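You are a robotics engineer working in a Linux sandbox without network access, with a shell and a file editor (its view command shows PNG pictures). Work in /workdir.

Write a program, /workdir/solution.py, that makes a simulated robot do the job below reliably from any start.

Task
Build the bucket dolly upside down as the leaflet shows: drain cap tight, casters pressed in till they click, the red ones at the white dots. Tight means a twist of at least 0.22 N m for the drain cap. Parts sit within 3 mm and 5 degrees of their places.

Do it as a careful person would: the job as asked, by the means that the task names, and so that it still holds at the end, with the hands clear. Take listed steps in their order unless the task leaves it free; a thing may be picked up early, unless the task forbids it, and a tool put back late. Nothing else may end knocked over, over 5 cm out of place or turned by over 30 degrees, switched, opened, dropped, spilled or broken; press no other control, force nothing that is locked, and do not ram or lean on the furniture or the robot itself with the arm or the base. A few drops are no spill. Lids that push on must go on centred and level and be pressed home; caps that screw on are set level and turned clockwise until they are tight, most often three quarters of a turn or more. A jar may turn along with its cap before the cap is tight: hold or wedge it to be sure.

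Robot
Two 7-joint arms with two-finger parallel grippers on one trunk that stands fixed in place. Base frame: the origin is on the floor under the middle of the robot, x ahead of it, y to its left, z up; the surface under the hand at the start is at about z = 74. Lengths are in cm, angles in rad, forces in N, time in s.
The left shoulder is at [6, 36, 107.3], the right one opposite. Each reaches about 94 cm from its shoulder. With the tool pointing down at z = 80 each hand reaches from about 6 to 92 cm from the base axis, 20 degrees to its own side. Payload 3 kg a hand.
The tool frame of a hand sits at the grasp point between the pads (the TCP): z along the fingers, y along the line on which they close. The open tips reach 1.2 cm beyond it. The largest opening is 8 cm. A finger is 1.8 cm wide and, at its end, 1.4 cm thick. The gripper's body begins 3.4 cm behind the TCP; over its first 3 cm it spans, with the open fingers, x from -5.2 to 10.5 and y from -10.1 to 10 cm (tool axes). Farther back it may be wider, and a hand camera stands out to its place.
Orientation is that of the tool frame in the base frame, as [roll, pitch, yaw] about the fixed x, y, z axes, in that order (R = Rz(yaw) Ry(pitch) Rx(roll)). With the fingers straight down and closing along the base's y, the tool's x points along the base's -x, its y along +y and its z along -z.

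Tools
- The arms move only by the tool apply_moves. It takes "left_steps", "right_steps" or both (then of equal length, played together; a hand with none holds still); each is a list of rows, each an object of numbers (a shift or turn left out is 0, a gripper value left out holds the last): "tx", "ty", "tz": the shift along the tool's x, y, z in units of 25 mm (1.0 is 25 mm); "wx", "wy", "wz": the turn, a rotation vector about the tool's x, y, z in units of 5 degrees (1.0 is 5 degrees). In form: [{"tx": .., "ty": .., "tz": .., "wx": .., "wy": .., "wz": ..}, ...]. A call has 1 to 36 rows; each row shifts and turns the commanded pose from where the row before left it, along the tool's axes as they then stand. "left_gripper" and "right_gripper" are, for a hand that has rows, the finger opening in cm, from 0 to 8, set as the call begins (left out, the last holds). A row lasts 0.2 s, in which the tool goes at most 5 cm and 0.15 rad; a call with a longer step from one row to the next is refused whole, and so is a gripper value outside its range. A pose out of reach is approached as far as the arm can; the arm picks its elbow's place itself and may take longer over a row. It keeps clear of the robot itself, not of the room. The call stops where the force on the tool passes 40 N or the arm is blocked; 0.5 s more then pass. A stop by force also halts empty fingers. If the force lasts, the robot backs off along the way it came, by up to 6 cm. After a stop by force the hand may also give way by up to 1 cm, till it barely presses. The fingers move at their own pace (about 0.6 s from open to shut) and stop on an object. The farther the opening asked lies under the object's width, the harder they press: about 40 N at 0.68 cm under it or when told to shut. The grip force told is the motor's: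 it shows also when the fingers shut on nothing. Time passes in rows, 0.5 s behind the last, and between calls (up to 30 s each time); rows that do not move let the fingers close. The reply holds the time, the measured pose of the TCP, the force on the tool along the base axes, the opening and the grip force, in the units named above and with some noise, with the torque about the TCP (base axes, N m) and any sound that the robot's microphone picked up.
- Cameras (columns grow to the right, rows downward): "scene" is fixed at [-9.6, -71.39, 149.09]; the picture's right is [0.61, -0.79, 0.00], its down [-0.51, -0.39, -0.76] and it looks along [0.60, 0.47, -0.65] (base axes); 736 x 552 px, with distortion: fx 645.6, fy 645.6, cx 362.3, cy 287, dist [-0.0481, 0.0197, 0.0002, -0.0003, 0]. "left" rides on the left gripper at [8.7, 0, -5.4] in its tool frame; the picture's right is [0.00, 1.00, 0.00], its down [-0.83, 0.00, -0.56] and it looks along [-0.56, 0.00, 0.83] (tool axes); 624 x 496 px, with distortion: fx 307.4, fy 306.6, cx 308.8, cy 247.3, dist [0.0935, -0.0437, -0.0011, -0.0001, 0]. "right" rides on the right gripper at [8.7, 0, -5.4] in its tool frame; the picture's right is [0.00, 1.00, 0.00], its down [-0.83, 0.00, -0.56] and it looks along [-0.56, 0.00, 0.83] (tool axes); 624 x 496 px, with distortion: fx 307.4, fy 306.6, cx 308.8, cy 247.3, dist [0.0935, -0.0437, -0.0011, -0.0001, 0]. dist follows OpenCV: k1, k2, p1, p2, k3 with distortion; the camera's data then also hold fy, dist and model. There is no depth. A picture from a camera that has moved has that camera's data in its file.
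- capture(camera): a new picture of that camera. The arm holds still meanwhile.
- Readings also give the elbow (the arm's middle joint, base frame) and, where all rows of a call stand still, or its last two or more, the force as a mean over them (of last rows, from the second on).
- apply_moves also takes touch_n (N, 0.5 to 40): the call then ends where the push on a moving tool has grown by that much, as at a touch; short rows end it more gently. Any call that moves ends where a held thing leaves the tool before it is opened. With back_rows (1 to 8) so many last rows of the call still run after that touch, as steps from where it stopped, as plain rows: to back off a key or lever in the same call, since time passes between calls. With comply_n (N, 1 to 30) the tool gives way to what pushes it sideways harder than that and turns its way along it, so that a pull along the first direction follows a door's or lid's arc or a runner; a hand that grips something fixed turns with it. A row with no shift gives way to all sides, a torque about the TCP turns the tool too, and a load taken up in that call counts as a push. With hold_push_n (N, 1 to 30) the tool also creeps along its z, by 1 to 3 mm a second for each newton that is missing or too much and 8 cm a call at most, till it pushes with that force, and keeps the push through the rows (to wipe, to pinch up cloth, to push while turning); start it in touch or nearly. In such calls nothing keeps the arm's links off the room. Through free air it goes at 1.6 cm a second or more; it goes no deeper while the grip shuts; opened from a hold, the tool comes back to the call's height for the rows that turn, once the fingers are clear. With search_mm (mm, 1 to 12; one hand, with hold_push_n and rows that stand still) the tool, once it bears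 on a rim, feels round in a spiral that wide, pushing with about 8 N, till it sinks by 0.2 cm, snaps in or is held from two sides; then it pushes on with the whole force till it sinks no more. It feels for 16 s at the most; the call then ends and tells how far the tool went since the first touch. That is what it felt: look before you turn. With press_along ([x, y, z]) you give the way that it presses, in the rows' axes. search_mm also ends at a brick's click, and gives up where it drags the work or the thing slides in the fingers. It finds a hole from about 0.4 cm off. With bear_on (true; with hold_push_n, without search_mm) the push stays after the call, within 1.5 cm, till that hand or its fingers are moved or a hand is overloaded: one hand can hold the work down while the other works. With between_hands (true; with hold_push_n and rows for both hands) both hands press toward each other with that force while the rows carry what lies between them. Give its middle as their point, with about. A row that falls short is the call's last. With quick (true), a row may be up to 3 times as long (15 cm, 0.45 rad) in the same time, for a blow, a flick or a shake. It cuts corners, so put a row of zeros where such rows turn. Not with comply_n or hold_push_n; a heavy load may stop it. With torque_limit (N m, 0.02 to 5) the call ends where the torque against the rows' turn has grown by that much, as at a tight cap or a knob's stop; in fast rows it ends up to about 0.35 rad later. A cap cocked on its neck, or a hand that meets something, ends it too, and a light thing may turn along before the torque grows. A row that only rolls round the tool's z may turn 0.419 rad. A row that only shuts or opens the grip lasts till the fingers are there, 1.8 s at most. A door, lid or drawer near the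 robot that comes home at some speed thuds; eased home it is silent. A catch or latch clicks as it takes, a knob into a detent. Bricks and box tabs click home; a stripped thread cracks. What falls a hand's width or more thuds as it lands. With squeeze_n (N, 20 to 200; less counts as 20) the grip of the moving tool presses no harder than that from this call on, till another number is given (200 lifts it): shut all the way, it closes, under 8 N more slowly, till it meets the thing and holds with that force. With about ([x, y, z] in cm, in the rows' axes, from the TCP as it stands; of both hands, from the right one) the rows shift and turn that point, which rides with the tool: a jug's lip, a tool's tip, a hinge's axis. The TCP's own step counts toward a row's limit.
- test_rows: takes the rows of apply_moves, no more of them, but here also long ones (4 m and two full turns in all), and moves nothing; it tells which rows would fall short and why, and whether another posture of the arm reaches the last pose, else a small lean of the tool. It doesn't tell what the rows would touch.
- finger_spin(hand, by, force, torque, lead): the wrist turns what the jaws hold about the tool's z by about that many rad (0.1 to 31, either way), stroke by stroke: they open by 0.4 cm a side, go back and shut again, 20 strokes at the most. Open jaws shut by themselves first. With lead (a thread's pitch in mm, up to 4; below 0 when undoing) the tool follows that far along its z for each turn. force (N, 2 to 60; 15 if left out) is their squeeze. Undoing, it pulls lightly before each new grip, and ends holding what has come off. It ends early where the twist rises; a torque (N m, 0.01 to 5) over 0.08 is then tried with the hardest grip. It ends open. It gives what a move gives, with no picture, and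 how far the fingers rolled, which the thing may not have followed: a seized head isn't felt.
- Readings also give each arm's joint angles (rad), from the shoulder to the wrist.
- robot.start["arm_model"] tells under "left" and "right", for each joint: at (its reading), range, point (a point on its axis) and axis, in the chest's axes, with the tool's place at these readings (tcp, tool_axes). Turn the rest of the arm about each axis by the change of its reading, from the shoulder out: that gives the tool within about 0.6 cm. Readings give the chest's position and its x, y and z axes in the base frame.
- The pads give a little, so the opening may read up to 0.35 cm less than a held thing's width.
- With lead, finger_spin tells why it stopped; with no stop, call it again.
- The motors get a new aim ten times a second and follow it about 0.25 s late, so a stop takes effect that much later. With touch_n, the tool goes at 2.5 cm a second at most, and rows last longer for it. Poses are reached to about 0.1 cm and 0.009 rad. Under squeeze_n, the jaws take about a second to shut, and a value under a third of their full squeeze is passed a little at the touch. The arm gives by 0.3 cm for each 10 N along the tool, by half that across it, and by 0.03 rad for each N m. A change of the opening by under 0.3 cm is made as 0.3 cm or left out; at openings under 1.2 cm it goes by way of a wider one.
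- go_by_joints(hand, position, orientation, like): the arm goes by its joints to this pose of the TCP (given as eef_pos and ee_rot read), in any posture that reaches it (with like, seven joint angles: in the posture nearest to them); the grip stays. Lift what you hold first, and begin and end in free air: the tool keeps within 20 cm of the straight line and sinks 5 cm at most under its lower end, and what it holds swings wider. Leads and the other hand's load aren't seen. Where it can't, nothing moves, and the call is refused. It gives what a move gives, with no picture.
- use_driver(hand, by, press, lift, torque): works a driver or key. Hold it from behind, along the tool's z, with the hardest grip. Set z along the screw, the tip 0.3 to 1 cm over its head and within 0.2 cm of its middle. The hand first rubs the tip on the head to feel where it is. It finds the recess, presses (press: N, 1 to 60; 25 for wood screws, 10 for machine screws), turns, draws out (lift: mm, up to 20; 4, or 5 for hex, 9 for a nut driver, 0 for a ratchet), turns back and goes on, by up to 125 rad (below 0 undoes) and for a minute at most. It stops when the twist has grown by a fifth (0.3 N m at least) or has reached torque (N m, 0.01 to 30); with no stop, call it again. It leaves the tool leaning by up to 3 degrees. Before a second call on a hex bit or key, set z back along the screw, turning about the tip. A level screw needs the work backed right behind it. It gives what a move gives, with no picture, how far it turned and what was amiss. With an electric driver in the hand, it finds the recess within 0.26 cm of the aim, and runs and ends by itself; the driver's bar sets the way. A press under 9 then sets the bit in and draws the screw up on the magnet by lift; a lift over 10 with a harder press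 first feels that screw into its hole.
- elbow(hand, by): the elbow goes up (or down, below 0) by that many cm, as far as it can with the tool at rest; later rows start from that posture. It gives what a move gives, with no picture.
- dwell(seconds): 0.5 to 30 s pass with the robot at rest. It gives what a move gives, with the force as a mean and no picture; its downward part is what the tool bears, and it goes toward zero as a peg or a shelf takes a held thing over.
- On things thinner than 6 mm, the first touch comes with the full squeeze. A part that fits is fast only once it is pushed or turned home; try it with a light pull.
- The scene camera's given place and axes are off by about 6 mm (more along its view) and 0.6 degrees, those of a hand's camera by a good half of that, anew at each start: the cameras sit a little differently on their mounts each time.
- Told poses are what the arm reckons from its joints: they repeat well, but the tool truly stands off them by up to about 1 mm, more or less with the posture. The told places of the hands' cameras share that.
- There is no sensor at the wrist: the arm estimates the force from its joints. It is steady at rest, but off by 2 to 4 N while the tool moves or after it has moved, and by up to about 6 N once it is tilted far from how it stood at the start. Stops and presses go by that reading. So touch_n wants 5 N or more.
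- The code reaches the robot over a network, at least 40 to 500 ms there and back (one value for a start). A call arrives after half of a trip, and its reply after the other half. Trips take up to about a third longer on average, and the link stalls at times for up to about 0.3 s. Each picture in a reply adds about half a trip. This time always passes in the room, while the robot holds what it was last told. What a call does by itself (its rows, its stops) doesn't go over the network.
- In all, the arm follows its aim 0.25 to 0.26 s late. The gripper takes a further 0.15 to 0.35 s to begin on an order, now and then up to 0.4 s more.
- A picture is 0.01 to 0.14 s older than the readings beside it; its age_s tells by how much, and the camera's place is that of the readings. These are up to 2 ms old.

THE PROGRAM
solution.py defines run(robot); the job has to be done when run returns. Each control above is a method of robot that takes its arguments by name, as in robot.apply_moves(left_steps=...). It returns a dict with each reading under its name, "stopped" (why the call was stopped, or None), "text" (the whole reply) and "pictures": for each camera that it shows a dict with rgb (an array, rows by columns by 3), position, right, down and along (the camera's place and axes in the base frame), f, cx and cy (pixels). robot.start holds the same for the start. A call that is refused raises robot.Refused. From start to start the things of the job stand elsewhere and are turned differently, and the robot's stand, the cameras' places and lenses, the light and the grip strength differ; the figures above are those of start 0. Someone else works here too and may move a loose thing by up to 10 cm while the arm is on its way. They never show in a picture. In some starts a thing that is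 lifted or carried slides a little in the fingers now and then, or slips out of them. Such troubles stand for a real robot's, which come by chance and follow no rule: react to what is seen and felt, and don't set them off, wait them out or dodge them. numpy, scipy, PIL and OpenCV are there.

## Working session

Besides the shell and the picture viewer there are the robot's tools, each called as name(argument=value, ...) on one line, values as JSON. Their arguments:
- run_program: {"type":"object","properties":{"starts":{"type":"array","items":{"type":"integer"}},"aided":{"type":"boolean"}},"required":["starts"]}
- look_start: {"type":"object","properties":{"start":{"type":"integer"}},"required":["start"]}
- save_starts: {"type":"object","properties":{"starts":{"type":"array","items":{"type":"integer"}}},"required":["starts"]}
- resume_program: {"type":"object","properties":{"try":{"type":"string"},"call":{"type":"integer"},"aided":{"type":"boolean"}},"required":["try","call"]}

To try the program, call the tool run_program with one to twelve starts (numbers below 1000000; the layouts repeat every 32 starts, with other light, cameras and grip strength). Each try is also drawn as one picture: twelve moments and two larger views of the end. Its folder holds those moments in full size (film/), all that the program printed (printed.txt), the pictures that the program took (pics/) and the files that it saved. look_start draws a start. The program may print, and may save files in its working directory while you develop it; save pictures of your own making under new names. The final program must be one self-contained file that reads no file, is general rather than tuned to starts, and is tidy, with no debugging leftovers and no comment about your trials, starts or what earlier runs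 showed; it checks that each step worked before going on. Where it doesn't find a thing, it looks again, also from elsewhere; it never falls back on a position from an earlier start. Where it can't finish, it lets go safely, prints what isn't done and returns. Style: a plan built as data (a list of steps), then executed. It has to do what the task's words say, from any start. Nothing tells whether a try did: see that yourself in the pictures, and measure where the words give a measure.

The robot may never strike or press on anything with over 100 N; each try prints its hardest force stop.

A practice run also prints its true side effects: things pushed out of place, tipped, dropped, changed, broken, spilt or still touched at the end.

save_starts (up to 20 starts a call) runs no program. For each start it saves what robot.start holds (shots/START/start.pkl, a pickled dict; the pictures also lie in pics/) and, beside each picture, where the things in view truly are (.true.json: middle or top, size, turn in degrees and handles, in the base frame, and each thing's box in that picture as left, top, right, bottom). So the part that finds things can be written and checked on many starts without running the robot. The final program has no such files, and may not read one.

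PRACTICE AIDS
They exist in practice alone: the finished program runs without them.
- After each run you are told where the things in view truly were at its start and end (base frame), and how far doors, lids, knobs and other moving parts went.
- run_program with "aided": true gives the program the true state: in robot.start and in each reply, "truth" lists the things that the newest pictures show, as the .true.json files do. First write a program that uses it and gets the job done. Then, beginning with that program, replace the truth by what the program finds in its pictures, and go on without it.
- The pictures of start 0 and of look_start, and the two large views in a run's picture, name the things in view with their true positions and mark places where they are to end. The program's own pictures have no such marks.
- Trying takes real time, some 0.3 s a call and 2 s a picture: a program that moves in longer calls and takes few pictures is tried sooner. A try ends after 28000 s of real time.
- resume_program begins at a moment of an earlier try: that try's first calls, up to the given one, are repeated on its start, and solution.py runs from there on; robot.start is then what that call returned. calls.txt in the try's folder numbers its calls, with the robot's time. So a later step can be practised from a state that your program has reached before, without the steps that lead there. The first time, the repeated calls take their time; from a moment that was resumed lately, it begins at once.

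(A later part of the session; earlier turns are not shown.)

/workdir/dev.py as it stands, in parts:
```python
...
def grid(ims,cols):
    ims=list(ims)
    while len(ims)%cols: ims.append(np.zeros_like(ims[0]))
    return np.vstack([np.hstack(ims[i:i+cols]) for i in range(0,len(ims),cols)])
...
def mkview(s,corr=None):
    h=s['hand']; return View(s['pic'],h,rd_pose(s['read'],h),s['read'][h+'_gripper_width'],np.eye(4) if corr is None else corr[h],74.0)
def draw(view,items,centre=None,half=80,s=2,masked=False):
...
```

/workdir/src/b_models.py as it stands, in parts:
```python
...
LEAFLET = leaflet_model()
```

```bash
cd /workdir && cat src/c_vision.py src/d_search.py
```

```text
# ------------------------------------------------------------------ pictures

# For each material the ramps (0, 1, 1, 0) of its log brightness, red over green and green over blue,
# all against the table's.
ANY, GREY = (-9, -8, 8, 9), (-0.14, -0.07, 0.07, 0.14)
STUFFS = {
    "green": (ANY, (-9, -8, -0.4, -0.2), ANY),
    "wood": (ANY, (0.1, 0.18, 0.36, 0.46), (0.12, 0.24, 0.6, 0.8)),
    "red": (ANY, (0.4, 0.7, 8, 9), (-0.6, -0.4, 0.15, 0.3)),
    "orange": (ANY, (0.33, 0.48, 8, 9), (0.12, 0.3, 8, 9)),
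    "yellow": (ANY, (-0.05, 0.05, 0.35, 0.5), (0.6, 0.85, 8, 9)),
    "black": ((-9, -8, -0.95, -0.5), (-0.3, -0.1, 0.15, 0.5), (-0.3, -0.15, 0.1, 0.25)),
    "white": ((-0.25, 0.2, 8, 9), GREY, GREY),
    "steel": ((-2, -1.2, -0.3, 0.1), GREY, GREY),
    "tyre": ((-1.2, -0.8, -0.1, 0.15), (-0.14, -0.07, 0.04, 0.12), (-0.2, -0.12, -0.04, -0.005)),
    "paper": ((-0.4, -0.1, 8, 9), (-0.01, 0.015, 0.07, 0.12), (-0.01, 0.02, 0.1, 0.16)),
}


class View:
    """A hand camera's picture, undistorted, with its edge maps and the fingers masked."""

    def __init__(self, picture, hand, tool, opening, correction, table, neutral=None):
        self.hand, self.tool = hand, tool
        self.told = pose(picture["position"], Rotation.from_matrix(
            np.stack([picture["right"], picture["down"], picture["along"]], 1)).as_matrix())
        self.focal = np.array([picture["f"], picture.get("fy", picture["f"])], float)
        self.centre = np.array([picture["cx"], picture["cy"]], float)
        self.correct(correction)
        K = np.array([[self.focal[0], 0, self.centre[0]], [0, self.focal[1], self.centre[1]], [0, 0, 1]])
        height, width = picture["rgb"].shape[:2]
        maps = cv2.initUndistortRectifyMap(K, np.array(picture.get("dist", np.zeros(5)), float), None, K,
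                                           (width, height), cv2.CV_32FC1)
        self.rgb = cv2.remap(np.asarray(picture["rgb"], np.float32), *maps, cv2.INTER_CUBIC,
                             borderMode=cv2.BORDER_REPLICATE).clip(0, 255)
        self.clear = ((maps[0] > 3) & (maps[0] < width - 4) & (maps[1] > 3) & (maps[1] < height - 4)).astype(np.uint8)
        self.clear[:3] = self.clear[-3:] = self.clear[:, :3] = self.clear[:, -3:] = 0
        self.fingers = finger_model(opening)
        self.clear &= 1 - self.cover(self.fingers, tool, 5)
        self.smooth = cv2.GaussianBlur(self.rgb, (0, 0), 0.7)
        self.du, self.dv = (cv2.Scharr(self.smooth, -1, *d, scale=1 / 32) for d in ((1, 0), (0, 1)))
        self.noise = max(0.7, float(np.median(np.linalg.norm(self.du[::3, ::3], axis=2))))
        r, g, b = np.moveaxis(np.log(self.smooth + 4), 2, 0)
        self.tones = np.stack([(r + g + b) / 3, r - g, g - b], -1)
        self.neutral = self.table_tone(table, neutral)
        self.tones -= self.neutral
        self.grains, self.stuffs = {}, {}

    def table_tone(self, table, otherwise):
        """The bare table's tone, against which colours are told."""
        spots = np.stack(np.meshgrid(np.arange(42, 84.0), np.arange(-55, 45.0), [table]), -1).reshape(-1, 3)
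        tones = sample(self.tones, self.pixels(spots[self.shows(spots)]))
        tones = tones[(tones[:, 0] > 4.2) & (np.abs(tones[:, 1:]).max(1) < 0.16)]
        if otherwise is not None and len(tones) < 500:
            return otherwise
        return np.median(tones if len(tones) else self.tones.reshape(-1, 3), 0)

    def stuff(self, name):
        """How much each pixel looks like a material, from 0 to 1."""
        if name not in self.stuffs:
            tones = cv2.GaussianBlur(self.tones, (0, 0), 1.2) if name in ("tyre", "paper") else self.tones
            self.stuffs[name] = self.clear * np.prod(
                [np.interp(tones[..., i], ramp, (0, 1, 1, 0)) for i, ramp in enumerate(STUFFS[name])], 0).astype(np.float32)
        return self.stuffs[name]

    def correct(self, correction):
        self.camera = self.told @ correction
        self.eye = self.camera[:3, 3]

    def local(self, points):
        return (np.asarray(points, float) - self.eye) @ self.camera[:3, :3]

    def pixels(self, points):
        p = self.local(points)
        return p[..., :2] / np.maximum(p[..., 2:], 0.5) * self.focal + self.centre

    def scale(self, point):
        """Pixels per cm at a point."""
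        return self.focal[0] / max(self.local(point)[2], 0.5)

    def rays(self, pixels):
        flat = (np.asarray(pixels, float) - self.centre) / self.focal
        return unit(np.concatenate([flat, np.ones(flat.shape[:-1] + (1,))], -1) @ self.camera[:3, :3].T)

    def at_height(self, pixels, height):
        way = self.rays(pixels)
        return self.eye + way * (height - self.eye[2]) / np.minimum(way[..., 2:], -0.05)

    def cover(self, model, T, grow=0):
        """A mask of the pixels that the hulls of a model's solids take."""
        mask = np.zeros(self.rgb.shape[:2], np.uint8)
        for solid in model.solids:
            corners = self.pixels(apply(T @ solid.frame, solid.hull())).clip(-5000, 5000)
            cv2.fillConvexPoly(mask, cv2.convexHull(np.round(corners).astype(np.int32)), 1)
        return cv2.dilate(mask, np.ones((2 * grow + 1,) * 2, np.uint8))

    def shows(self, points, mask=None):
        return sample(self.clear if mask is None else mask, self.pixels(points), cv2.INTER_NEAREST) > 0

    def grain(self, blur):
        """The edges' directions as doubled angles, about 1 long on a sharp edge and 0 where there is none."""
        if blur not in self.grains:
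            if blur:
                self.grains[blur] = cv2.GaussianBlur(self.grain(0), (0, 0), blur) * np.hypot(1, blur / 1.2)
            else:
                du, dv = (d - 0.8 * cv2.GaussianBlur(d, (0, 0), 3) for d in (self.du, self.dv))
                uu, vv, uv = (np.einsum("ijk,ijk->ij", a, b) for a, b in ((du, du), (dv, dv), (du, dv)))
                level = uu + vv + 0.5 * cv2.GaussianBlur(uu + vv, (0, 0), 2.5) + (2.5 * self.noise) ** 2
                self.grains[0] = np.stack([uu - vv, 2 * uv], -1) * (1.3 * self.clear / level)[..., None].astype(np.float32)
        return self.grains[blur]


def sample(image, pixels, how=cv2.INTER_LINEAR):
    """An image's values at pixels of any shape, 0 outside it."""
    flat = np.asarray(pixels, np.float32).reshape(-1, 2)
    padded = np.zeros((-(-(len(flat) + 1) // 256) * 256, 2), np.float32)
    padded[:len(flat)] = flat.clip(-9999, 9999)
    values = cv2.remap(image, padded.reshape(-1, 256, 2), None, how).reshape((len(padded),) + image.shape[2:])
    return values[:len(flat)].reshape(np.shape(pixels)[:-1] + image.shape[2:])


# ------------------------------------------------------------------ fitting models to edges

def seen_edges(model, T, view, others=()):
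    """The model's edge points that the view can show: places, pixels, normals in the picture, weights."""
    points, tangents, weights = model.outline(apply(inverse(T), view.eye))
    points, tangents = apply(T, points), tangents @ T[:3, :3].T
    keep = view.shows(points)
    for other, where in others:
        back = inverse(where)
        keep[keep] = ~other.hides(apply(back, points[keep]), apply(back, view.eye))
    points, tangents = points[keep], tangents[keep]
    pixels = view.pixels(points)
    along = view.pixels(points + 0.01 * tangents) - pixels
    stretch = np.linalg.norm(along, axis=1) / 0.01 / view.focal[0] * view.local(points)[:, 2]
    along = unit(along)
    return points, pixels, np.stack([-along[:, 1], along[:, 0]], 1), weights[keep] * np.minimum(stretch, 1)


def edge_offsets(model, T, view, reach, others=()):
    """For each edge point: its place, the pixels to the nearest strong edge, their change per cm, a weight."""
    points, pixels, normals, weights = seen_edges(model, T, view, others)
    steps = np.arange(-reach - 1, reach + 1.01, 0.5)
    line = pixels[:, None] + steps[None, :, None] * normals[:, None]
    du, dv = sample(view.du, line), sample(view.dv, line)
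    nu, nv = normals[:, 0, None, None], normals[:, 1, None, None]
    across, lengthwise = np.linalg.norm(du * nu + dv * nv, axis=2), np.linalg.norm(dv * nu - du * nv, axis=2)
    before, here, after = across[:, :-2], across[:, 1:-1], across[:, 2:]
    peaks = (here >= before) & (here > after) & (lengthwise[:, 1:-1] < 0.6 * here) & (here > 1.5 * view.noise)
    merit = peaks * np.sqrt(here) * np.exp(-0.5 * (steps[1:-1] / (0.6 * reach)) ** 2)
    pick = np.arange(len(points)), merit.argmax(1)
    offsets = steps[1:-1][pick[1]] + 0.25 * (after - before)[pick] / np.maximum((2 * here - before - after)[pick], 1e-6)
    weights = weights * peaks[pick] * here[pick] / (here[pick] + 5 * view.noise)
    p = view.local(points)
    slope = normals * view.focal / p[:, 2:]
    slope = np.c_[slope, -np.sum(slope * p[:, :2], 1) / p[:, 2]] @ view.camera[:3, :3].T
    return points, np.where(weights > 0, offsets, 0), slope, weights


def robust(offsets, reach):
    return 1 / (1 + (offsets / max(0.6, 0.35 * reach)) ** 2) ** 2


def solve_edges(rows, offsets, weights, reach, stiffness, drift):
    """Robust least squares for a step; stiffness pulls the total (drift + step) back to zero."""
    step = np.zeros(rows.shape[1])
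    for _ in range(4):
        w = 0.25 * weights * robust(offsets - rows @ step, reach)
        step = np.linalg.solve((rows.T * w) @ rows + np.diag(stiffness + 1e-3), (rows.T * w) @ offsets - stiffness * drift)
    return step


def stepped(T, step, pivot):
    R = turn(step[3:])
    return pose(pivot + R @ (T[:3, 3] - pivot) + step[:3], R @ T[:3, :3])


FREE = (3, 3, 3, 0.5, 0.5, 0.5)
LEVEL = (3, 3, 0.5, 1e-4, 1e-4, 0.5)
SEATED = (3, 3, 0.01, 1e-4, 1e-4, 0.5)


def fit(model, T, views, spread=FREE, reaches=(5, 3, 2, 1.5), others=()):
    """Moves a pose till the model's edges lie on the pictures' edges; spread is how far it may be off."""
    stiffness, drift = 1 / np.array(spread, float) ** 2, np.zeros(6)
    for reach in reaches:
        points, offsets, slopes, weights = (np.concatenate(column) for column in zip(
            *(edge_offsets(model, T, view, reach, others) for view in views)))
        pivot = apply(T, model.middle)
        step = solve_edges(np.c_[slopes, np.cross(points - pivot, slopes)], offsets, weights, reach, stiffness, drift)
        T, drift = stepped(T, step, pivot), drift + step
    return T


def support(model, T, views, others=()):
    """How well the pictures' edges bear out a pose (0 to about 1), and the length of edge in sight."""
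    total = length = 0.0
    for view in views:
        _, pixels, normals, weights = seen_edges(model, T, view, others)
        total += np.sum(weights * np.sum(sample(view.grain(0), pixels) * doubled(normals), 1))
        length += weights.sum()
    return total / (length + 10), length * model.spacing


def doubled(normals):
    return np.stack([normals[..., 0] ** 2 - normals[..., 1] ** 2, 2 * normals[..., 0] * normals[..., 1]], -1)


def calibrate(model, T, views, correction, reaches=(8, 5, 3, 2, 1.5, 1.5)):
    """Fits a level thing's pose together with the error of the camera's mount; gives both."""
    stiffness = 1 / np.array(LEVEL + (0.3, 0.3, 0.3, 0.006, 0.006, 0.006)) ** 2
    drift = np.r_[np.zeros(6), correction[:3, 3], turn_vector(correction[:3, :3])]
    for reach in reaches:
        pivot, found = apply(T, model.middle), []
        for view in views:
            view.correct(correction)
            points, offsets, slopes, weights = edge_offsets(model, T, view, reach)
            own = -slopes @ view.camera[:3, :3]
            found.append((np.c_[slopes, np.cross(points - pivot, slopes), own, np.cross(view.local(points), own)],
                          offsets, weights))
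        step = solve_edges(*(np.concatenate(column) for column in zip(*found)), reach, stiffness, drift)
        T, drift = stepped(T, step[:6], pivot), drift + step
        correction = correction @ pose(step[6:9], turn(step[9:]))
    for view in views:
        view.correct(correction)
    return T, correction


# ------------------------------------------------------------------ finding things

def sphere(count):
    z = 1 - (2 * np.arange(count) + 1) / count
    a = np.arange(count) * np.pi * (3 - 5 ** 0.5)
    return np.stack([np.sqrt(1 - z * z) * np.cos(a), np.sqrt(1 - z * z) * np.sin(a), z], 1)


def attitudes(ups, turns):
    """Orientations in which each of these directions of a thing points up, turned about the vertical."""
    spins = turn(np.arange(turns)[:, None] * 2 * np.pi / turns * Z)
    return np.concatenate([spins @ aligning(unit(up), Z) for up in ups])


class Kind:
    """A sort of thing: its shape, the colour by which it is spotted, and how it may rest."""

    SIGHTS = sphere(160)

    def __init__(self, name, model, count, stuff, anchor, blob, rests, upsets=None, round=False):
        self.name, self.model, self.count, self.stuff, self.round = name, model, count, stuff, round
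        self.anchor, self.blob = np.array(anchor, float), blob  # middle and radius of the coloured patch
        self.rests, self.upsets = rests, upsets  # usual orientations; those after a fall
        self.table = None

    def sketches(self):
        """For each direction of sight, a fixed number of visible edge points and coloured points."""
        if self.table is None:
            model, rows = self.model, []
            patch = np.vstack([apply(s.frame, s.surface(1.5 * model.spacing)) for s in model.solids
                               if s.stuff == self.stuff])
            for sight in self.SIGHTS:
                eye = model.middle + sight * (25 + 2 * model.radius)
                points, tangents, weights = model.outline(eye, 1.3)
                weights = weights * np.linalg.norm(np.cross(tangents, sight), axis=1)
                picks = np.searchsorted(np.cumsum(weights) / weights.sum(), (np.arange(56) + 0.5) / 56)
                shown = patch[~model.hides(patch, eye)]
                shown = shown if len(shown) else patch
                rows.append((points[picks], tangents[picks], shown[np.random.default_rng(0).integers(len(shown), size=16)]))
            self.table = [np.array(column, np.float32) for column in zip(*rows)]
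        return self.table

    def scores(self, R, p, views, blur):
        """Rates many poses at once (rotations, places of the anchor) by edges and colour."""
        points, tangents, patches = self.sketches()
        origin = p - R @ self.anchor
        edges, colour, seen = np.zeros((3, len(R)))
        for view in views:
            sight = (np.einsum("nij,ni->nj", R, view.eye - origin) - self.model.middle) @ self.SIGHTS.T
            sight = sight.argmax(1)
            Rt = (R.transpose(0, 2, 1) @ view.camera[:3, :3]).astype(np.float32)
            shift = view.local(origin).astype(np.float32)[:, None]
            focal, centre = view.focal.astype(np.float32), view.centre.astype(np.float32)
            q, t = points[sight] @ Rt + shift, tangents[sight] @ Rt
            flat = q[..., :2] / np.maximum(q[..., 2:], 1)
            du, dv = t[..., 0] - flat[..., 0] * t[..., 2], t[..., 1] - flat[..., 1] * t[..., 2]
            pixels = flat * focal + centre
            grain = sample(view.grain(blur), pixels)
            edges += ((grain[..., 0] * (dv * dv - du * du) - 2 * grain[..., 1] * du * dv) / (du * du + dv * dv + 1e-6)).mean(1)
            seen += sample(view.clear, pixels[:, ::4], cv2.INTER_NEAREST).mean(1)
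            q = patches[sight] @ Rt + shift
            colour += sample(view.stuff(self.stuff), q[..., :2] / np.maximum(q[..., 2:], 1) * focal + centre).mean(1)
        return (edges + 0.4 * colour) / (seen + 0.4)

    def colour(self, T, views):
        shares = []
        for view in views:
            sight = np.argmax(self.SIGHTS @ (apply(inverse(T), view.eye) - self.model.middle))
            points = apply(T, self.sketches()[2][sight])
            shares += list(sample(view.stuff(self.stuff), view.pixels(points[view.shows(points)])))
        return float(np.mean(shares)) if shares else 0.0


@dataclass(eq=False)
class Thing:
    kind: Kind
    T: np.ndarray
    rating: float = 1.0
    seat: object = None  # where it has been fitted to the base

    @property
    def middle(self):
        return apply(self.T, self.kind.model.middle)

    @property
    def solid(self):
        return self.kind.model, self.T

    def distance(self, points):
        return self.kind.model.distance(apply(inverse(self.T), points))

    def overlap(self, other):
        """The share of this thing's surface that lies inside or on another."""
        if np.linalg.norm(self.middle - other.middle) > self.kind.model.radius + other.kind.model.radius:
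            return 0.0
        return float(np.mean(other.distance(apply(self.T, self.kind.model.points)) < 0.1))


def best_views(views, point, count):
    """The views that show a point largest, with its surroundings in the clear."""
    ring = np.vstack([point, point + 2.0 * around(8)])
    merits = [view.shows(ring).mean() ** 3 * view.scale(point) * unit(view.eye - point)[2] for view in views]
    return [views[i] for i in np.argsort(merits)[::-1][:count] if merits[i] > 0.15 * max(merits)]


def spots(kind, views, heights, known, count, near=None):
    """Places where the views agree on a patch of the kind's colour that no known thing explains."""
    step = 0.5
    xs, ys = near or ((30, 100), (-78, 68))
    grid = np.stack(np.meshgrid(np.arange(*xs, step), np.arange(*ys, step), [0], indexing="ij"), -1)[:, :, 0]
    free = [view.clear & (1 - sum((view.cover(*thing.solid) for thing in known), 0 * view.clear).clip(0, 1))
            for view in views]
    layers = []
    for height in heights:
        votes, seen = np.zeros((2,) + grid.shape[:2], np.float32)
        for view, mask in zip(views, free):
            pixels = view.pixels(grid + height * Z)
            weight = sample(mask, pixels, cv2.INTER_NEAREST) * np.maximum(unit(view.eye - grid - height * Z)[..., 2], 0) ** 2
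            votes += weight * sample(view.stuff(kind.stuff), pixels)
            seen += weight
        inner, outer = (cv2.GaussianBlur(votes, (0, 0), k * kind.blob / step)
                        / (cv2.GaussianBlur(seen, (0, 0), k * kind.blob / step) + 0.3) for k in (0.55, 1.5))
        layers.append(inner - 0.9 * outer)
    best = np.max(layers, 0)
    peaks = np.argwhere((best == ndimage.maximum_filter(best, int(1.6 * kind.blob / step) | 1)) & (best > 0.02))
    peaks = sorted(map(tuple, peaks), key=lambda ij: -best[ij])[:count]
    return [grid[ij] + heights[np.argmax([layer[ij] for layer in layers])] * Z for ij in peaks]


def rated(kind, T, views, others=()):
    edges, _ = support(kind.model, T, views, others)
    return Thing(kind, T, edges * (0.4 + 0.6 * min(1.0, kind.colour(T, views) / 0.5)))


def search(kind, spot, views, floors, orientations, others=(), span=None):
    """The best fitting pose of a kind with its anchor near a spot, resting on one of the floors."""
    rng = np.random.default_rng(0)
    span = span or 0.6 * kind.blob + 0.3
    cells = int(np.clip(np.sqrt(20000 / len(orientations)), 5, 15))
    steps = np.linspace(-span, span, cells)
    offsets = np.stack(np.meshgrid(steps, steps, floors), -1).reshape(-1, 3) + spot * (1, 1, 0)
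    rises = (orientations[:, 2] @ (kind.anchor - kind.model.points).T).max(1)
    R = np.repeat(orientations, len(offsets), 0)
    p = (offsets[None] + rises[:, None, None] * Z).reshape(-1, 3)
    stride = steps[1] - steps[0]
    scale = np.mean([view.scale(spot) for view in views])
    tilting = 1.0 * (np.ptp(orientations[:, 2, 2]) > 0.01)

    def rate(R, p, stride):
        blur = min((1, 2, 4, 8), key=lambda b: abs(np.log(b / (0.45 * stride * scale))))
        return np.concatenate([kind.scores(R[i:i + 4000], p[i:i + 4000], views, blur) for i in range(0, len(R), 4000)])

    scores = rate(R, p, stride)
    for keep in np.array((160, 80, 30, 12)) // (1 if len(orientations) > 100 else 6):
        best = np.argsort(-scores)[:keep]
        stride = max(0.6 * stride, 0.12)
        noise = rng.normal(size=(len(best), 40, 6)) * (np.arange(40) > 0)[:, None] * 0.7 * stride
        twist = noise[..., 3:] * (tilting, tilting, 1) * 1.8 / kind.model.radius
        R = turn(twist.reshape(-1, 3)) @ np.repeat(R[best], 40, 0)
        p = np.repeat(p[best], 40, 0) + noise[..., :3].reshape(-1, 3) * (1, 1, 0.5 + 0.5 * tilting)
        scores = rate(R, p, stride).reshape(-1, 40)
        best = scores.argmax(1) + 40 * np.arange(len(scores))
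        R, p, scores = R[best], p[best], scores.ravel()[best]
    found, tried = [], []
    for i in np.argsort(-scores):
        if len(tried) < 3 and all(np.linalg.norm(R[i] - R[j]) > 0.4 for j in tried):
            tried.append(i)
            T = fit(kind.model, pose(p[i] - R[i] @ kind.anchor, R[i]), views, FREE if tilting else LEVEL, (3, 2, 1.5), others)
            found.append(rated(kind, T, views, others))
    return max(found, key=lambda thing: thing.rating)


def floors_at(spot, known, table):
    """The heights on which a thing at this spot may rest: the table, or a rack or the base under it."""
    floors = [table]
    for thing in known:
        if thing.kind in (K_BASE,) + K_RACKS:
            top = apply(thing.T, thing.kind.anchor)[2]
            if thing.distance(np.array([spot[0], spot[1], top - 0.5])) < 1.5:
                floors.append(top)
    return floors


def find_all(kind, views, known, table, wanted, upset=False, near=None):
    """Up to so many things of a kind that are not among the known ones, the surest first."""
    heights = table + np.array((1.5, 4, 6.5) if kind.anchor[2] > 5 else (kind.anchor[2], kind.anchor[2] + 3))
    found = []
    for spot in spots(kind, views, heights, known, 2 * wanted + (8 if kind.blob < 2 else 2), near):
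        if any(np.linalg.norm((apply(t.T, kind.anchor) - spot)[:2]) < kind.blob and t.rating > SURE for t in found):
            continue
        close = [t.solid for t in known + [t for t in found if t.rating > SURE]
                 if np.linalg.norm(t.middle - spot) < t.kind.model.radius + 8]
        chosen = best_views(views, spot, 3)
        if chosen:
            orientations = kind.upsets if upset and kind.upsets is not None else kind.rests
            thing = search(kind, spot, chosen, floors_at(spot, known, table), orientations, close)
            if all(thing.overlap(other) < 0.3 for other in known):
                found.append(thing)
        if sum(t.rating > SURE for t in found) >= wanted + (kind.blob < 2):
            break
    kept = []
    for thing in sorted(found, key=lambda t: -t.rating):
        if thing.rating > DOUBTFUL and all(thing.overlap(other) < 0.3 for other in kept):
            kept.append(thing)
    return kept[:wanted]


SURE, DOUBTFUL = 0.42, 0.1
UPRIGHT = np.eye(3)[None]
TOPPLED = np.concatenate([attitudes([-Z], 1), attitudes([X, X - 0.2 * Z], 24)])
CASTER_RESTS = np.concatenate([attitudes([Y, -Y, Z, X - 0.2 * Z, -X - 0.2 * Z], 36),
                               attitudes([up for up in sphere(60) if up[2] > -0.6], 18)])

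K_BASE = Kind("base", BASE, 1, "green", PLATE * Z, 12, attitudes([Z], 180)[:36])
K_RACKS = (Kind("caster rack", CASTER_RACK, 1, "wood", 2.8 * Z, 9, attitudes([Z], 72)[:36]),
           Kind("sleeve rack", SLEEVE_RACK, 1, "wood", 2.0 * Z, 8, attitudes([Z], 72)[:36]))
K_LEAFLET = Kind("leaflet", LEAFLET, 1, "paper", LEAFLET.middle, 14, turn(np.linspace(-0.8, 0.8, 21)[:, None] * Z))
K_STRAINER = Kind("strainer", STRAINER, 1, "steel", 2.0 * Z, 1.2, UPRIGHT, TOPPLED, round=True)
K_GASKET = Kind("gasket", GASKET, 1, "orange", 0.4 * Z, 2.6, UPRIGHT, TOPPLED, round=True)
K_CAP = Kind("drain cap", CAP, 1, "yellow", 2.2 * Z, 2.2, attitudes([Z], 36)[:18],
             attitudes([-Z, X, Y, X + Y, X - Y], 24), round=True)
K_BUMPER = Kind("bumper", BUMPER, 5, "black", 0.9 * Z, 3.2, UPRIGHT, TOPPLED, round=True)
K_SLEEVE = Kind("sleeve", SLEEVE, 5, "white", 2.7 * Z, 1.2, UPRIGHT, TOPPLED, round=True)
K_RED = Kind("red caster", RED_CASTER, 2, "red", WHEEL, 2.3, CASTER_RESTS)
K_GREY = Kind("grey caster", GREY_CASTER, 3, "tyre", WHEEL, 2.3, CASTER_RESTS)
```

```bash
cd /workdir && cat src/e_robot.py dev.py mkexp.sh tmp/expbase.py tmp/find.py
```

```text
# ------------------------------------------------------------------ the arms

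class Arm:
    """One arm with its gripper and camera."""

    def __init__(self, cell, side):
        self.cell, self.side = cell, side
        self.sign = 1 if side == "left" else -1
        self.shoulder = np.array([6, 36 * self.sign, 107.3])
        self.correction = pose()  # of the camera's mount
        self.neutral = None

    def read(self, name):
        return self.cell.readings[f"{self.side}_{name}"]

    @property
    def tool(self):
        return pose(self.read("eef_pos"), Rotation.from_euler("xyz", self.read("ee_rot")).as_matrix())

    @property
    def opening(self):
        return float(self.read("gripper_width"))

    @property
    def force(self):
        return np.array(self.read("ft_force"), float)

    def posture(self, T):
        """With the elbow up: the shoulder's distance from the wrist, the wrist's bend and the tool's roll."""
        along, reach = T[..., :3, 2], T[..., :3, 3] - self.shoulder
        forearm = unit(reach * (1, 1, 0))
        for _ in range(4):
            out = unit(forearm - np.sum(forearm * along, -1, keepdims=True) * along)
            wrist = reach - 20.7 * along - 8.8 * out
            stretch = np.linalg.norm(wrist, axis=-1)
            corner = np.arccos(np.clip((stretch ** 2 + 39.27 ** 2 - 32.66 ** 2) / (2 * stretch * 39.27), -1, 1))
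            slope = (np.arcsin(wrist[..., 2] / stretch) - corner - 0.211)[..., None]
            forearm = unit(wrist * (1, 1, 0)) * np.cos(slope) + np.sin(slope) * Z
        bend = np.arccos(np.sum(forearm * along, -1)) * np.sign(np.sum(out * unit(reach * (1, 1, 0)), -1) + 2 * out[..., 2] + 0.5)
        roll = self.sign * np.arctan2(-np.sum(out * T[..., :3, 1], -1), -np.sum(out * T[..., :3, 0], -1))
        return stretch, bend, np.where(roll > 2.356, roll - 2 * np.pi, roll)

    def sweep(self, start, goal):
        """Poses on a straight way from one to another, rolling the way round that the wrist allows."""
        leans = [turn_vector(aligning(-Z, T[:3, 2])) for T in (start, goal)]
        yaws = [turn_vector(turn(-lean) @ T[:3, :3] @ DOWN)[2] for lean, T in zip(leans, (start, goal))]
        rolled = self.sign * (self.posture(goal)[2] - self.posture(start)[2])
        spin = yaws[1] - yaws[0]
        spin -= 2 * np.pi * np.round((spin - rolled) / (2 * np.pi))
        shift = goal[:3, 3] - start[:3, 3]
        count = int(max(1, np.ceil(np.linalg.norm(shift) / 4.5), np.ceil((abs(spin) + np.linalg.norm(leans[1] - leans[0])) / 0.135)))
        return [pose(start[:3, 3] + f * shift, turn(leans[0] + f * (leans[1] - leans[0])) @ turn((yaws[0] + f * spin) * Z) @ DOWN)
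                for f in np.arange(1, count + 1) / count]

    def rows(self, path, step):
        """The rows that lead in straight lines through the poses of a path."""
        rows, here = [], self.tool
        for goal in path:
            shift, spin = goal[:3, 3] - here[:3, 3], turn_vector(here[:3, :3].T @ goal[:3, :3])
            count = int(max(1, np.ceil(np.linalg.norm(shift) / step), np.ceil(np.linalg.norm(spin) / min(0.14, 0.1 * step))))
            for i in range(count):
                local = (here[:3, :3] @ turn(spin * i / count)).T @ shift / count
                values = np.r_[local / 2.5, np.degrees(spin / count) / 5]
                rows.append(dict(zip(("tx", "ty", "tz", "wx", "wy", "wz"), map(float, values))))
            here = goal
        return rows

    def play(self, rows, opening=None, **options):
        """Plays rows; tells why they were stopped, if they were."""
        if opening is not None:
            options[f"{self.side}_gripper"] = float(np.clip(opening, 0, 8))
        for i in range(0, len(rows), 36):
            if self.cell.call("apply_moves", **{f"{self.side}_steps": rows[i:i + 36]}, **options)["stopped"]:
                break
        return self.cell.readings["stopped"]

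    def move(self, *path, step=4.5, **options):
        return self.play(self.rows(path, step), **options)

    def miss(self, goal):
        return float(np.linalg.norm(self.tool[:3, 3] - goal[:3, 3]))

    def settle(self, goal, within=0.04):
        """Creeps up on a pose close by."""
        for _ in range(5):
            if np.linalg.norm((self.tool - goal)[:2, 3]) < within and self.miss(goal) < 3 * within:
                break
            self.move(goal, step=1.0)

    def grip(self, opening, squeeze=200):
        self.play([{}], opening, squeeze_n=squeeze)

    def look(self):
        picture = self.cell.robot.capture(camera=self.side)["pictures"][self.side]
        view = View(picture, self.side, self.tool, self.opening, self.correction, self.cell.table, self.neutral)
        self.neutral = view.neutral
        return view
import sys,pickle,glob,json,time
SRC=sorted(glob.glob('/workdir/src/*.py'))
for _f in SRC: exec(compile(open(_f).read(),_f,'exec'))
np.set_printoptions(precision=2,suppress=True,linewidth=160)
def grid(ims,cols):
    ims=list(ims)
    while len(ims)%cols: ims.append(np.zeros_like(ims[0]))
    return np.vstack([np.hstack(ims[i:i+cols]) for i in range(0,len(ims),cols)])
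def rd_pose(r,h): return pose(r[h+'_eef_pos'],Rotation.from_euler('xyz',r[h+'_ee_rot']).as_matrix())
def mkview(s,corr=None):
    h=s['hand']; return View(s['pic'],h,rd_pose(s['read'],h),s['read'][h+'_gripper_width'],np.eye(4) if corr is None else corr[h],74.0)
def draw(view,items,centre=None,half=80,s=2,masked=False):
    im=view.rgb[:,:,::-1].astype(np.uint8).copy()
    if masked: im[view.clear==0]=im[view.clear==0]//2+np.array([100,0,0],np.uint8)
    if centre is None:
        M=np.array([[-s,0,s*(im.shape[1]-1)],[0,-s,s*(im.shape[0]-1)]],float);size=(int(im.shape[1]*s),int(im.shape[0]*s))
    else:
        u,v=view.pixels(centre);M=np.array([[-s,0,s*(u+half)],[0,-s,s*(v+half)]]);size=(int(2*half*s),)*2
    im=cv2.warpAffine(im,M,size,flags=cv2.INTER_CUBIC)
    for k,(m,T) in enumerate(items):
        p,_,w=m.outline(apply(inverse(T),view.eye))
        for q in view.pixels(apply(T,p))@M[:,:2].T+M[:,2]:
            if np.abs(q).max()<1e4: cv2.circle(im,tuple(np.round(q*8).astype(int)),6,(255,0,255),-1,cv2.LINE_AA,3)
    return im
def fitdims(make,dims,free,obs,reach=2,iters=3,lam=2.0):
    """obs: list of (T,view). Gauss-Newton on dims through nearest model point displacement."""
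    from scipy.spatial import cKDTree
    for it in range(iters):
        m=make(**dims); rows=[];o=[];w=[]
        alt=[make(**{**dims,k:dims[k]+0.004}) for k in free]
        for T,v in obs:
            P,off,sl,W=edge_offsets(m,T,v,reach)
            if not len(P): continue
            cols=[]
            for a in alt:
                Q=apply(T,a.outline(apply(inverse(T),v.eye))[0]); d,i=cKDTree(Q).query(P)
                cols.append(np.where(d<0.012,np.sum((Q[i]-P)*sl,1)/0.004,0))
            rows.append(np.array(cols).T);o.append(off);w.append(W)
        rows,o,w=map(np.concatenate,(rows,o,w))
        st=solve_edges(rows,o,w,reach,np.full(len(free),lam),np.zeros(len(free)))
        for k,s in zip(free,st): dims[k]=round(float(dims[k]+s),3)
    return dims,np.sqrt(np.sum(w*robust(o,2)*o**2)/np.sum(w*robust(o,2)))
def topview(v,x0,x1,y0,y1,z,s,ticks=5):
    Xg,Yg=np.meshgrid(np.arange(x1,x0,-1/s),np.arange(y1,y0,-1/s),indexing='ij')
    im=sample(v.rgb,v.pixels(np.stack([Xg,Yg,0*Xg+z],-1)))[:,:,::-1].astype(np.uint8).copy()
    for x in range(int(np.ceil(x0/ticks))*ticks,int(x1),ticks): k=int((x1-x)*s);cv2.line(im,(0,k),(8,k),(0,0,255));cv2.putText(im,str(x),(10,k+4),0,.35,(0,0,255))
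    for y in range(int(np.ceil(y0/ticks))*ticks,int(y1),ticks): k=int((y1-y)*s);cv2.line(im,(k,0),(k,8),(0,0,255));cv2.putText(im,str(y),(k-8,20),0,.35,(0,0,255))
    return im
MODELS={'rubber bumper':BUMPER,'caster sleeve':SLEEVE,'drain strainer':STRAINER,'drain gasket':GASKET,'drain cap':CAP,'plain caster':GREY_CASTER,'braked caster':RED_CASTER}
def alltruth(S):
    D={}
    for s in S:
        for t in s.get('truth') or []: D[(t['name'],tuple(t['centre']))]=t
    return list(D.values())
#!/bin/bash
cd /workdir
cat src/a_*.py src/b_*.py src/c_*.py src/d_*.py src/e_*.py > solution.py
python3 -c "
import pickle
C=pickle.load(open('tmp/C0_0.985.pkl','rb'))
print('CL=',C['left'].tolist());print('CR=',C['right'].tolist())" >> solution.py
cat tmp/expbase.py $1 >> solution.py

import pickle
np.set_printoptions(precision=2,suppress=True,linewidth=200)
class Cell:
    def __init__(s,robot):
        s.robot=robot; s.readings=robot.start; s.table=74.0; s.shots=[]; s.log=open('log.txt','w')
        s.left,s.right=Arm(s,'left'),Arm(s,'right')
        s.left.correction=np.array(CL); s.right.correction=np.array(CR)
    def call(s,name,**k):
        s.readings=getattr(s.robot,name)(**k); return s.readings
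    def L(s,a,tag,*more):
        r=s.readings;h=a.side
        txt=' ; '.join(l for l in r['text'].split('\n') if not l.startswith(('left_','right_','chest','time','stops so','left joints','right joints')))
        tilt=np.degrees(turn_vector(a.tool[:3,:3]@DOWN.T))
        print(f"{tag}: p{r[h+'_eef_pos']} r{tilt} F{r[h+'_ft_force']} M{r[h+'_moment']} w{r[h+'_gripper_width']} g{r[h+'_grip_force']}",txt.replace('the commanded pose','cp').replace('the force on the tool','F')[:260],*more,file=s.log,flush=True)
    def shot(s,a,tag):
        r=s.robot.capture(camera=a.side); pic=r['pictures'][a.side]
        s.shots.append(dict(pic=pic,tag=tag,hand=a.side,read={k:v for k,v in s.readings.items() if k!='pictures'},truth=r.get('truth')))
        pickle.dump(s.shots,open('shots.pkl','wb'))
        return View(pic,a.side,a.tool,a.opening,a.correction,74.0)
    def truth(s,name,near):
        T=[t for t in s.shots[-1]['truth'] or [] if name in t['name']]
        if not T: return None
        t=min(T,key=lambda t:np.linalg.norm(np.array(t['centre'][:2])-near[:2])); return t['centre'],t['yaw'],t['tilt'],t['foot_top_z']
def P(x,y,z,yaw=0,tilt=0): return pose((x,y,z),turn(Z*yaw)@turn(-Y*tilt)@DOWN)
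import sys; sys.path.insert(0,'.')
from dev import *
NAMES={'bumper':'rubber bumper','sleeve':'caster sleeve','strainer':'drain strainer','gasket':'drain gasket','drain cap':'drain cap','grey caster':'plain caster','red caster':'braked caster'}
for i in map(int,sys.argv[1:]):
    S=pickle.load(open(f'runs/005_start{i}/shots.pkl','rb'));V=[mkview(s) for s in S];TT=alltruth(S)
    known=[];t0=time.time()
    b=search(K_BASE,spots(K_BASE,V,[77.5],[],1)[0],V,[74],K_BASE.rests)
    T=max((b.T@pose(R=turn(Z*k*2*np.pi/5)) for k in range(5)),key=lambda T:support(BASE,T,V)[0]);T[2,3]=74
    for h in('left','right'): T2,C=calibrate(BASE,T,[v for v in V if v.hand==h],np.eye(4))
    known=[Thing(K_BASE,T2)]
    for kind,hs,near in[(K_RACKS[0],[76.8],None),(K_RACKS[1],[76],None),(K_LEAFLET,[87],((T[0,3]+20,115),(-60,60)))]:
        c=[search(kind,s,V,[74],kind.rests,[k.solid for k in known]) for s in spots(kind,V,hs,known,3 if near else 1,near)]
        b=max(c,key=lambda t:t.rating);known.append(b)
    print(i,T2[:3,3],'leaf',b.T[:3,3],np.array([x.rating for x in c]),round(time.time()-t0))
    for kind in(K_BUMPER,K_GASKET,K_CAP,K_RED,K_GREY,K_SLEEVE,K_STRAINER):
        t0=time.time();F=find_all(kind,V,known,74,kind.count);known+=F
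        tr=[t for t in TT if t['name']==NAMES[kind.name]]
        cen=lambda f:apply(f.T,[1.55 if kind is K_RED else 1.25,0,4.45]) if kind in(K_RED,K_GREY) else f.middle
        e=[min([np.linalg.norm(cen(f)-t['centre']) for f in F]+[99]) for t in tr]
        print('  ',kind.name,np.array([f.rating for f in F]),'%.1f'%max(e+[0]),'BAD' if max(e+[0])>.8 or len(F)<kind.count else '','%ds'%(time.time()-t0),end=';')
    print()
    pickle.dump([(k.kind.name,k.T,k.rating) for k in known],open(f'tmp/known{i}.pkl','wb'))
```

View /workdir/start0/pics/000_scene.png

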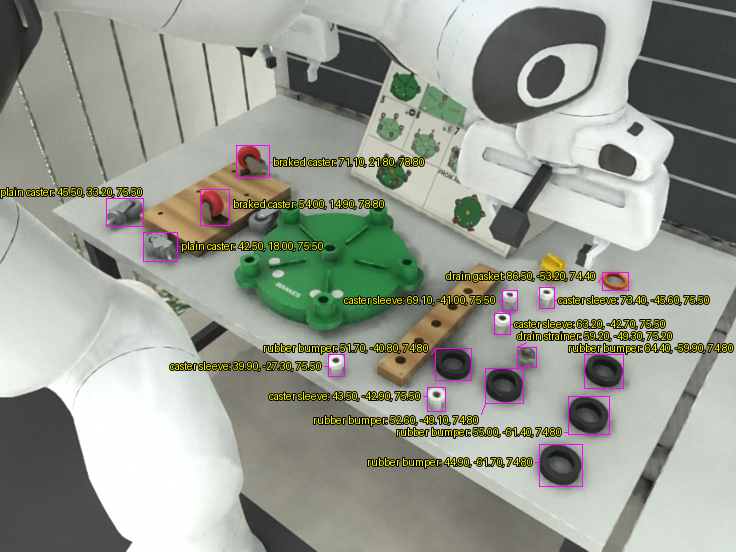

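```bash
cd /workdir && export OMP_NUM_THREADS=1 && (python3 tmp/find.py 0 1 2 3 4 5 > tmp/o1 & python3 tmp/find.py 6 7 8 9 10 11 > tmp/o2; wait); cat tmp/o1 tmp/o2; cat tmp/s1.py
```

```text
0 [ 57.94 -10.82  73.67] leaf [ 79.57 -13.56  74.34] [0.18 0.17] 10
   bumper [0.87 0.82 0.8  0.8  0.79] 0.5  0s;   gasket [0.89] 0.4  0s;   drain cap [0.81] 0.0  0s;   red caster [0.57 0.56] 0.4  3s;   grey caster [0.63 0.62 0.6 ] 0.3  3s;   sleeve [0.81 0.2  0.15 0.12 0.12] 32.1 BAD 1s;   strainer [0.11] 21.7 BAD 0s;
1 [57.92  3.7  74.18] leaf [78.29  1.52 74.5 ] [0.06] 4
   bumper [0.87 0.86 0.86 0.85 0.84] 0.4  0s;   gasket [0.89] 0.5  0s;   drain cap [0.81] 0.0  0s;   red caster [0.58 0.57] 0.4  2s;   grey caster [0.61 0.51 0.48] 0.5  3s;   sleeve [0.22 0.2  0.18 0.15 0.1 ] 38.9 BAD 1s;   strainer [0.32] 71.6 BAD 0s;
2 [62.74 -6.13 74.16] leaf [83.86 10.47 74.  ] [0.38 0.12 0.09] 5
   bumper [0.84 0.82 0.82 0.8  0.78] 0.5  0s;   gasket [0.83] 0.4  0s;   drain cap [0.81] 0.0  0s;   red caster [0.59 0.57] 1.3 BAD 1s;   grey caster [0.63 0.52 0.51] 10.9 BAD 2s;   sleeve [0.18 0.14 0.14 0.14 0.14] 51.0 BAD 0s;   strainer [0.26] 62.6 BAD 0s;
3 [52.77 -0.97 74.27] leaf [74.7  10.03 74.05] [0.27] 4
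   bumper [0.92 0.89 0.89 0.89 0.87] 0.4  0s;   gasket [0.92] 0.3  0s;   drain cap [0.85] 0.2  0s;   red caster [0.65 0.54] 0.7  1s;   grey caster [0.66 0.6  0.54] 27.6 BAD 3s;   sleeve [0.25 0.15 0.13 0.13 0.11] 26.4 BAD 0s;   strainer [0.19] 42.1 BAD 0s;
4 [53.32 -0.82 73.8 ] leaf [72.86 -7.2  74.14] [0.08] 4
   bumper [0.88 0.84 0.82 0.82 0.78] 0.5  0s;   gasket [0.93] 0.4  0s;   drain cap [] 0.0 BAD 0s;   red caster [0.65 0.59] 0.3  1s;   grey caster [0.68 0.63 0.52] 0.3  2s;   sleeve [0.8  0.2  0.15 0.12] 22.6 BAD 0s;   strainer [0.66] 0.4  0s;
5 [ 57.74 -11.08  73.72] leaf [61.46 73.02 74.17] [0.11 0.26] 4
   bumper [0.79 0.79 0.76 0.76 0.75] 0.3  0s;   gasket [0.91] 0.4  0s;   drain cap [0.74] 0.0  0s;   red caster [0.56 0.48] 0.7  2s;   grey caster [0.63 0.51 0.5 ] 10.4 BAD 1s;   sleeve [0.82 0.17 0.16 0.12 0.12] 32.7 BAD 0s;   strainer [0.11] 70.6 BAD 0s;
6 [62.8  -1.23 73.92] leaf [89.97 74.09 73.4 ] [0.08 0.06 0.18] 10
   bumper [0.9  0.9  0.87 0.87 0.8 ] 0.3  0s;   gasket [0.92] 0.3  0s;   drain cap [0.84] 0.0  0s;   red caster [0.58 0.53] 0.6  3s;   grey caster [0.62 0.47 0.45] 19.0 BAD 3s;   sleeve [0.16 0.14 0.12 0.1 ] 36.6 BAD 1s;   strainer [0.16] 75.6 BAD 0s;
7 [62.69  9.01 74.01] leaf [84.46  3.86 74.46] [0.08] 4
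   bumper [0.91 0.89 0.89 0.87 0.84] 0.3  0s;   gasket [0.94] 0.2  0s;   drain cap [0.83] 0.0  0s;   red caster [0.61 0.52] 0.2  2s;   grey caster [0.65 0.65 0.55] 21.8 BAD 2s;   sleeve [0.22 0.2  0.17 0.16 0.15] 49.5 BAD 1s;   strainer [0.62] 0.3  0s;
8 [63.03  4.04 73.79] leaf [85.66 -0.57 74.07] [0.21] 3
   bumper [0.85 0.85 0.84 0.82 0.6 ] 0.4  0s;   gasket [0.93] 0.2  0s;   drain cap [0.81] 0.0  0s;   red caster [0.61 0.61] 0.4  1s;   grey caster [0.62 0.56 0.47] 0.5  1s;   sleeve [0.2  0.16 0.15 0.15 0.14] 50.4 BAD 0s;   strainer [0.53] 0.2  0s;
9 [57.97 -6.41 73.8 ] leaf [91.48 72.32 73.39] [0.14 0.12 0.14] 4
   bumper [0.9  0.88 0.85 0.84 0.82] 0.5  0s;   gasket [0.91] 0.5  0s;   drain cap [0.8] 0.0  0s;   red caster [0.65 0.59] 0.3  1s;   grey caster [0.64 0.58 0.45] 0.4  2s;   sleeve [0.12 0.11 0.11] 25.2 BAD 0s;   strainer [0.56] 0.5  0s;
10 [67.61 -6.31 74.31] leaf [89.19  0.65 75.05] [0.14 0.08] 4
   bumper [0.9  0.89 0.88 0.87 0.84] 0.6  0s;   gasket [0.89] 0.5  0s;   drain cap [0.84] 0.0  0s;   red caster [0.57 0.5 ] 0.6  1s;   grey caster [0.51 0.49 0.46] 12.7 BAD 1s;   sleeve [0.19 0.18 0.17 0.15 0.14] 40.1 BAD 0s;   strainer [0.11] 41.0 BAD 0s;
11 [63.29 -0.94 74.28] leaf [85.58  4.59 73.58] [0.09] 3
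   bumper [0.89 0.87 0.84 0.79 0.75] 0.5  0s;   gasket [0.79] 0.4  0s;   drain cap [0.83] 0.0  0s;   red caster [0.6  0.55] 0.3  1s;   grey caster [0.59 0.57 0.48] 9.7 BAD 2s;   sleeve [0.18 0.17 0.15 0.14 0.14] 48.3 BAD 0s;   strainer [0.14] 25.5 BAD 0s;
import sys; sys.path.insert(0,'.')
from dev import *
S=pickle.load(open(f'runs/005_start{sys.argv[1]}/shots.pkl','rb'))
cv2.imwrite('tmp/a.png',grid([cv2.resize(s['pic']['rgb'][::-1,::-1,::-1],None,fx=.75,fy=.75,interpolation=cv2.INTER_AREA) for s in [S[i] for i in(1,2,5,6,0,3,4,7)]],4))
```

```bash
cd /workdir && export OMP_NUM_THREADS=1 && cat > tmp/l1.py <<'E'
import sys; sys.path.insert(0,'.')
from dev import *
ims=[]
for i in (2,8):
    S=pickle.load(open(f'runs/005_start{i}/shots.pkl','rb'));V=[mkview(s) for s in S]
    K=pickle.load(open(f'tmp/known{i}.pkl','rb'))
    T=[k for k in K if k[0]=='leaflet'][0][1]
    ims+=[draw(V[j],[(LEAFLET,T)],s=0.8) for j in (2,5,3)]
cv2.imwrite('tmp/a.png',grid(ims,3))
E
python3 tmp/l1.py
```

```text
(no output)
```

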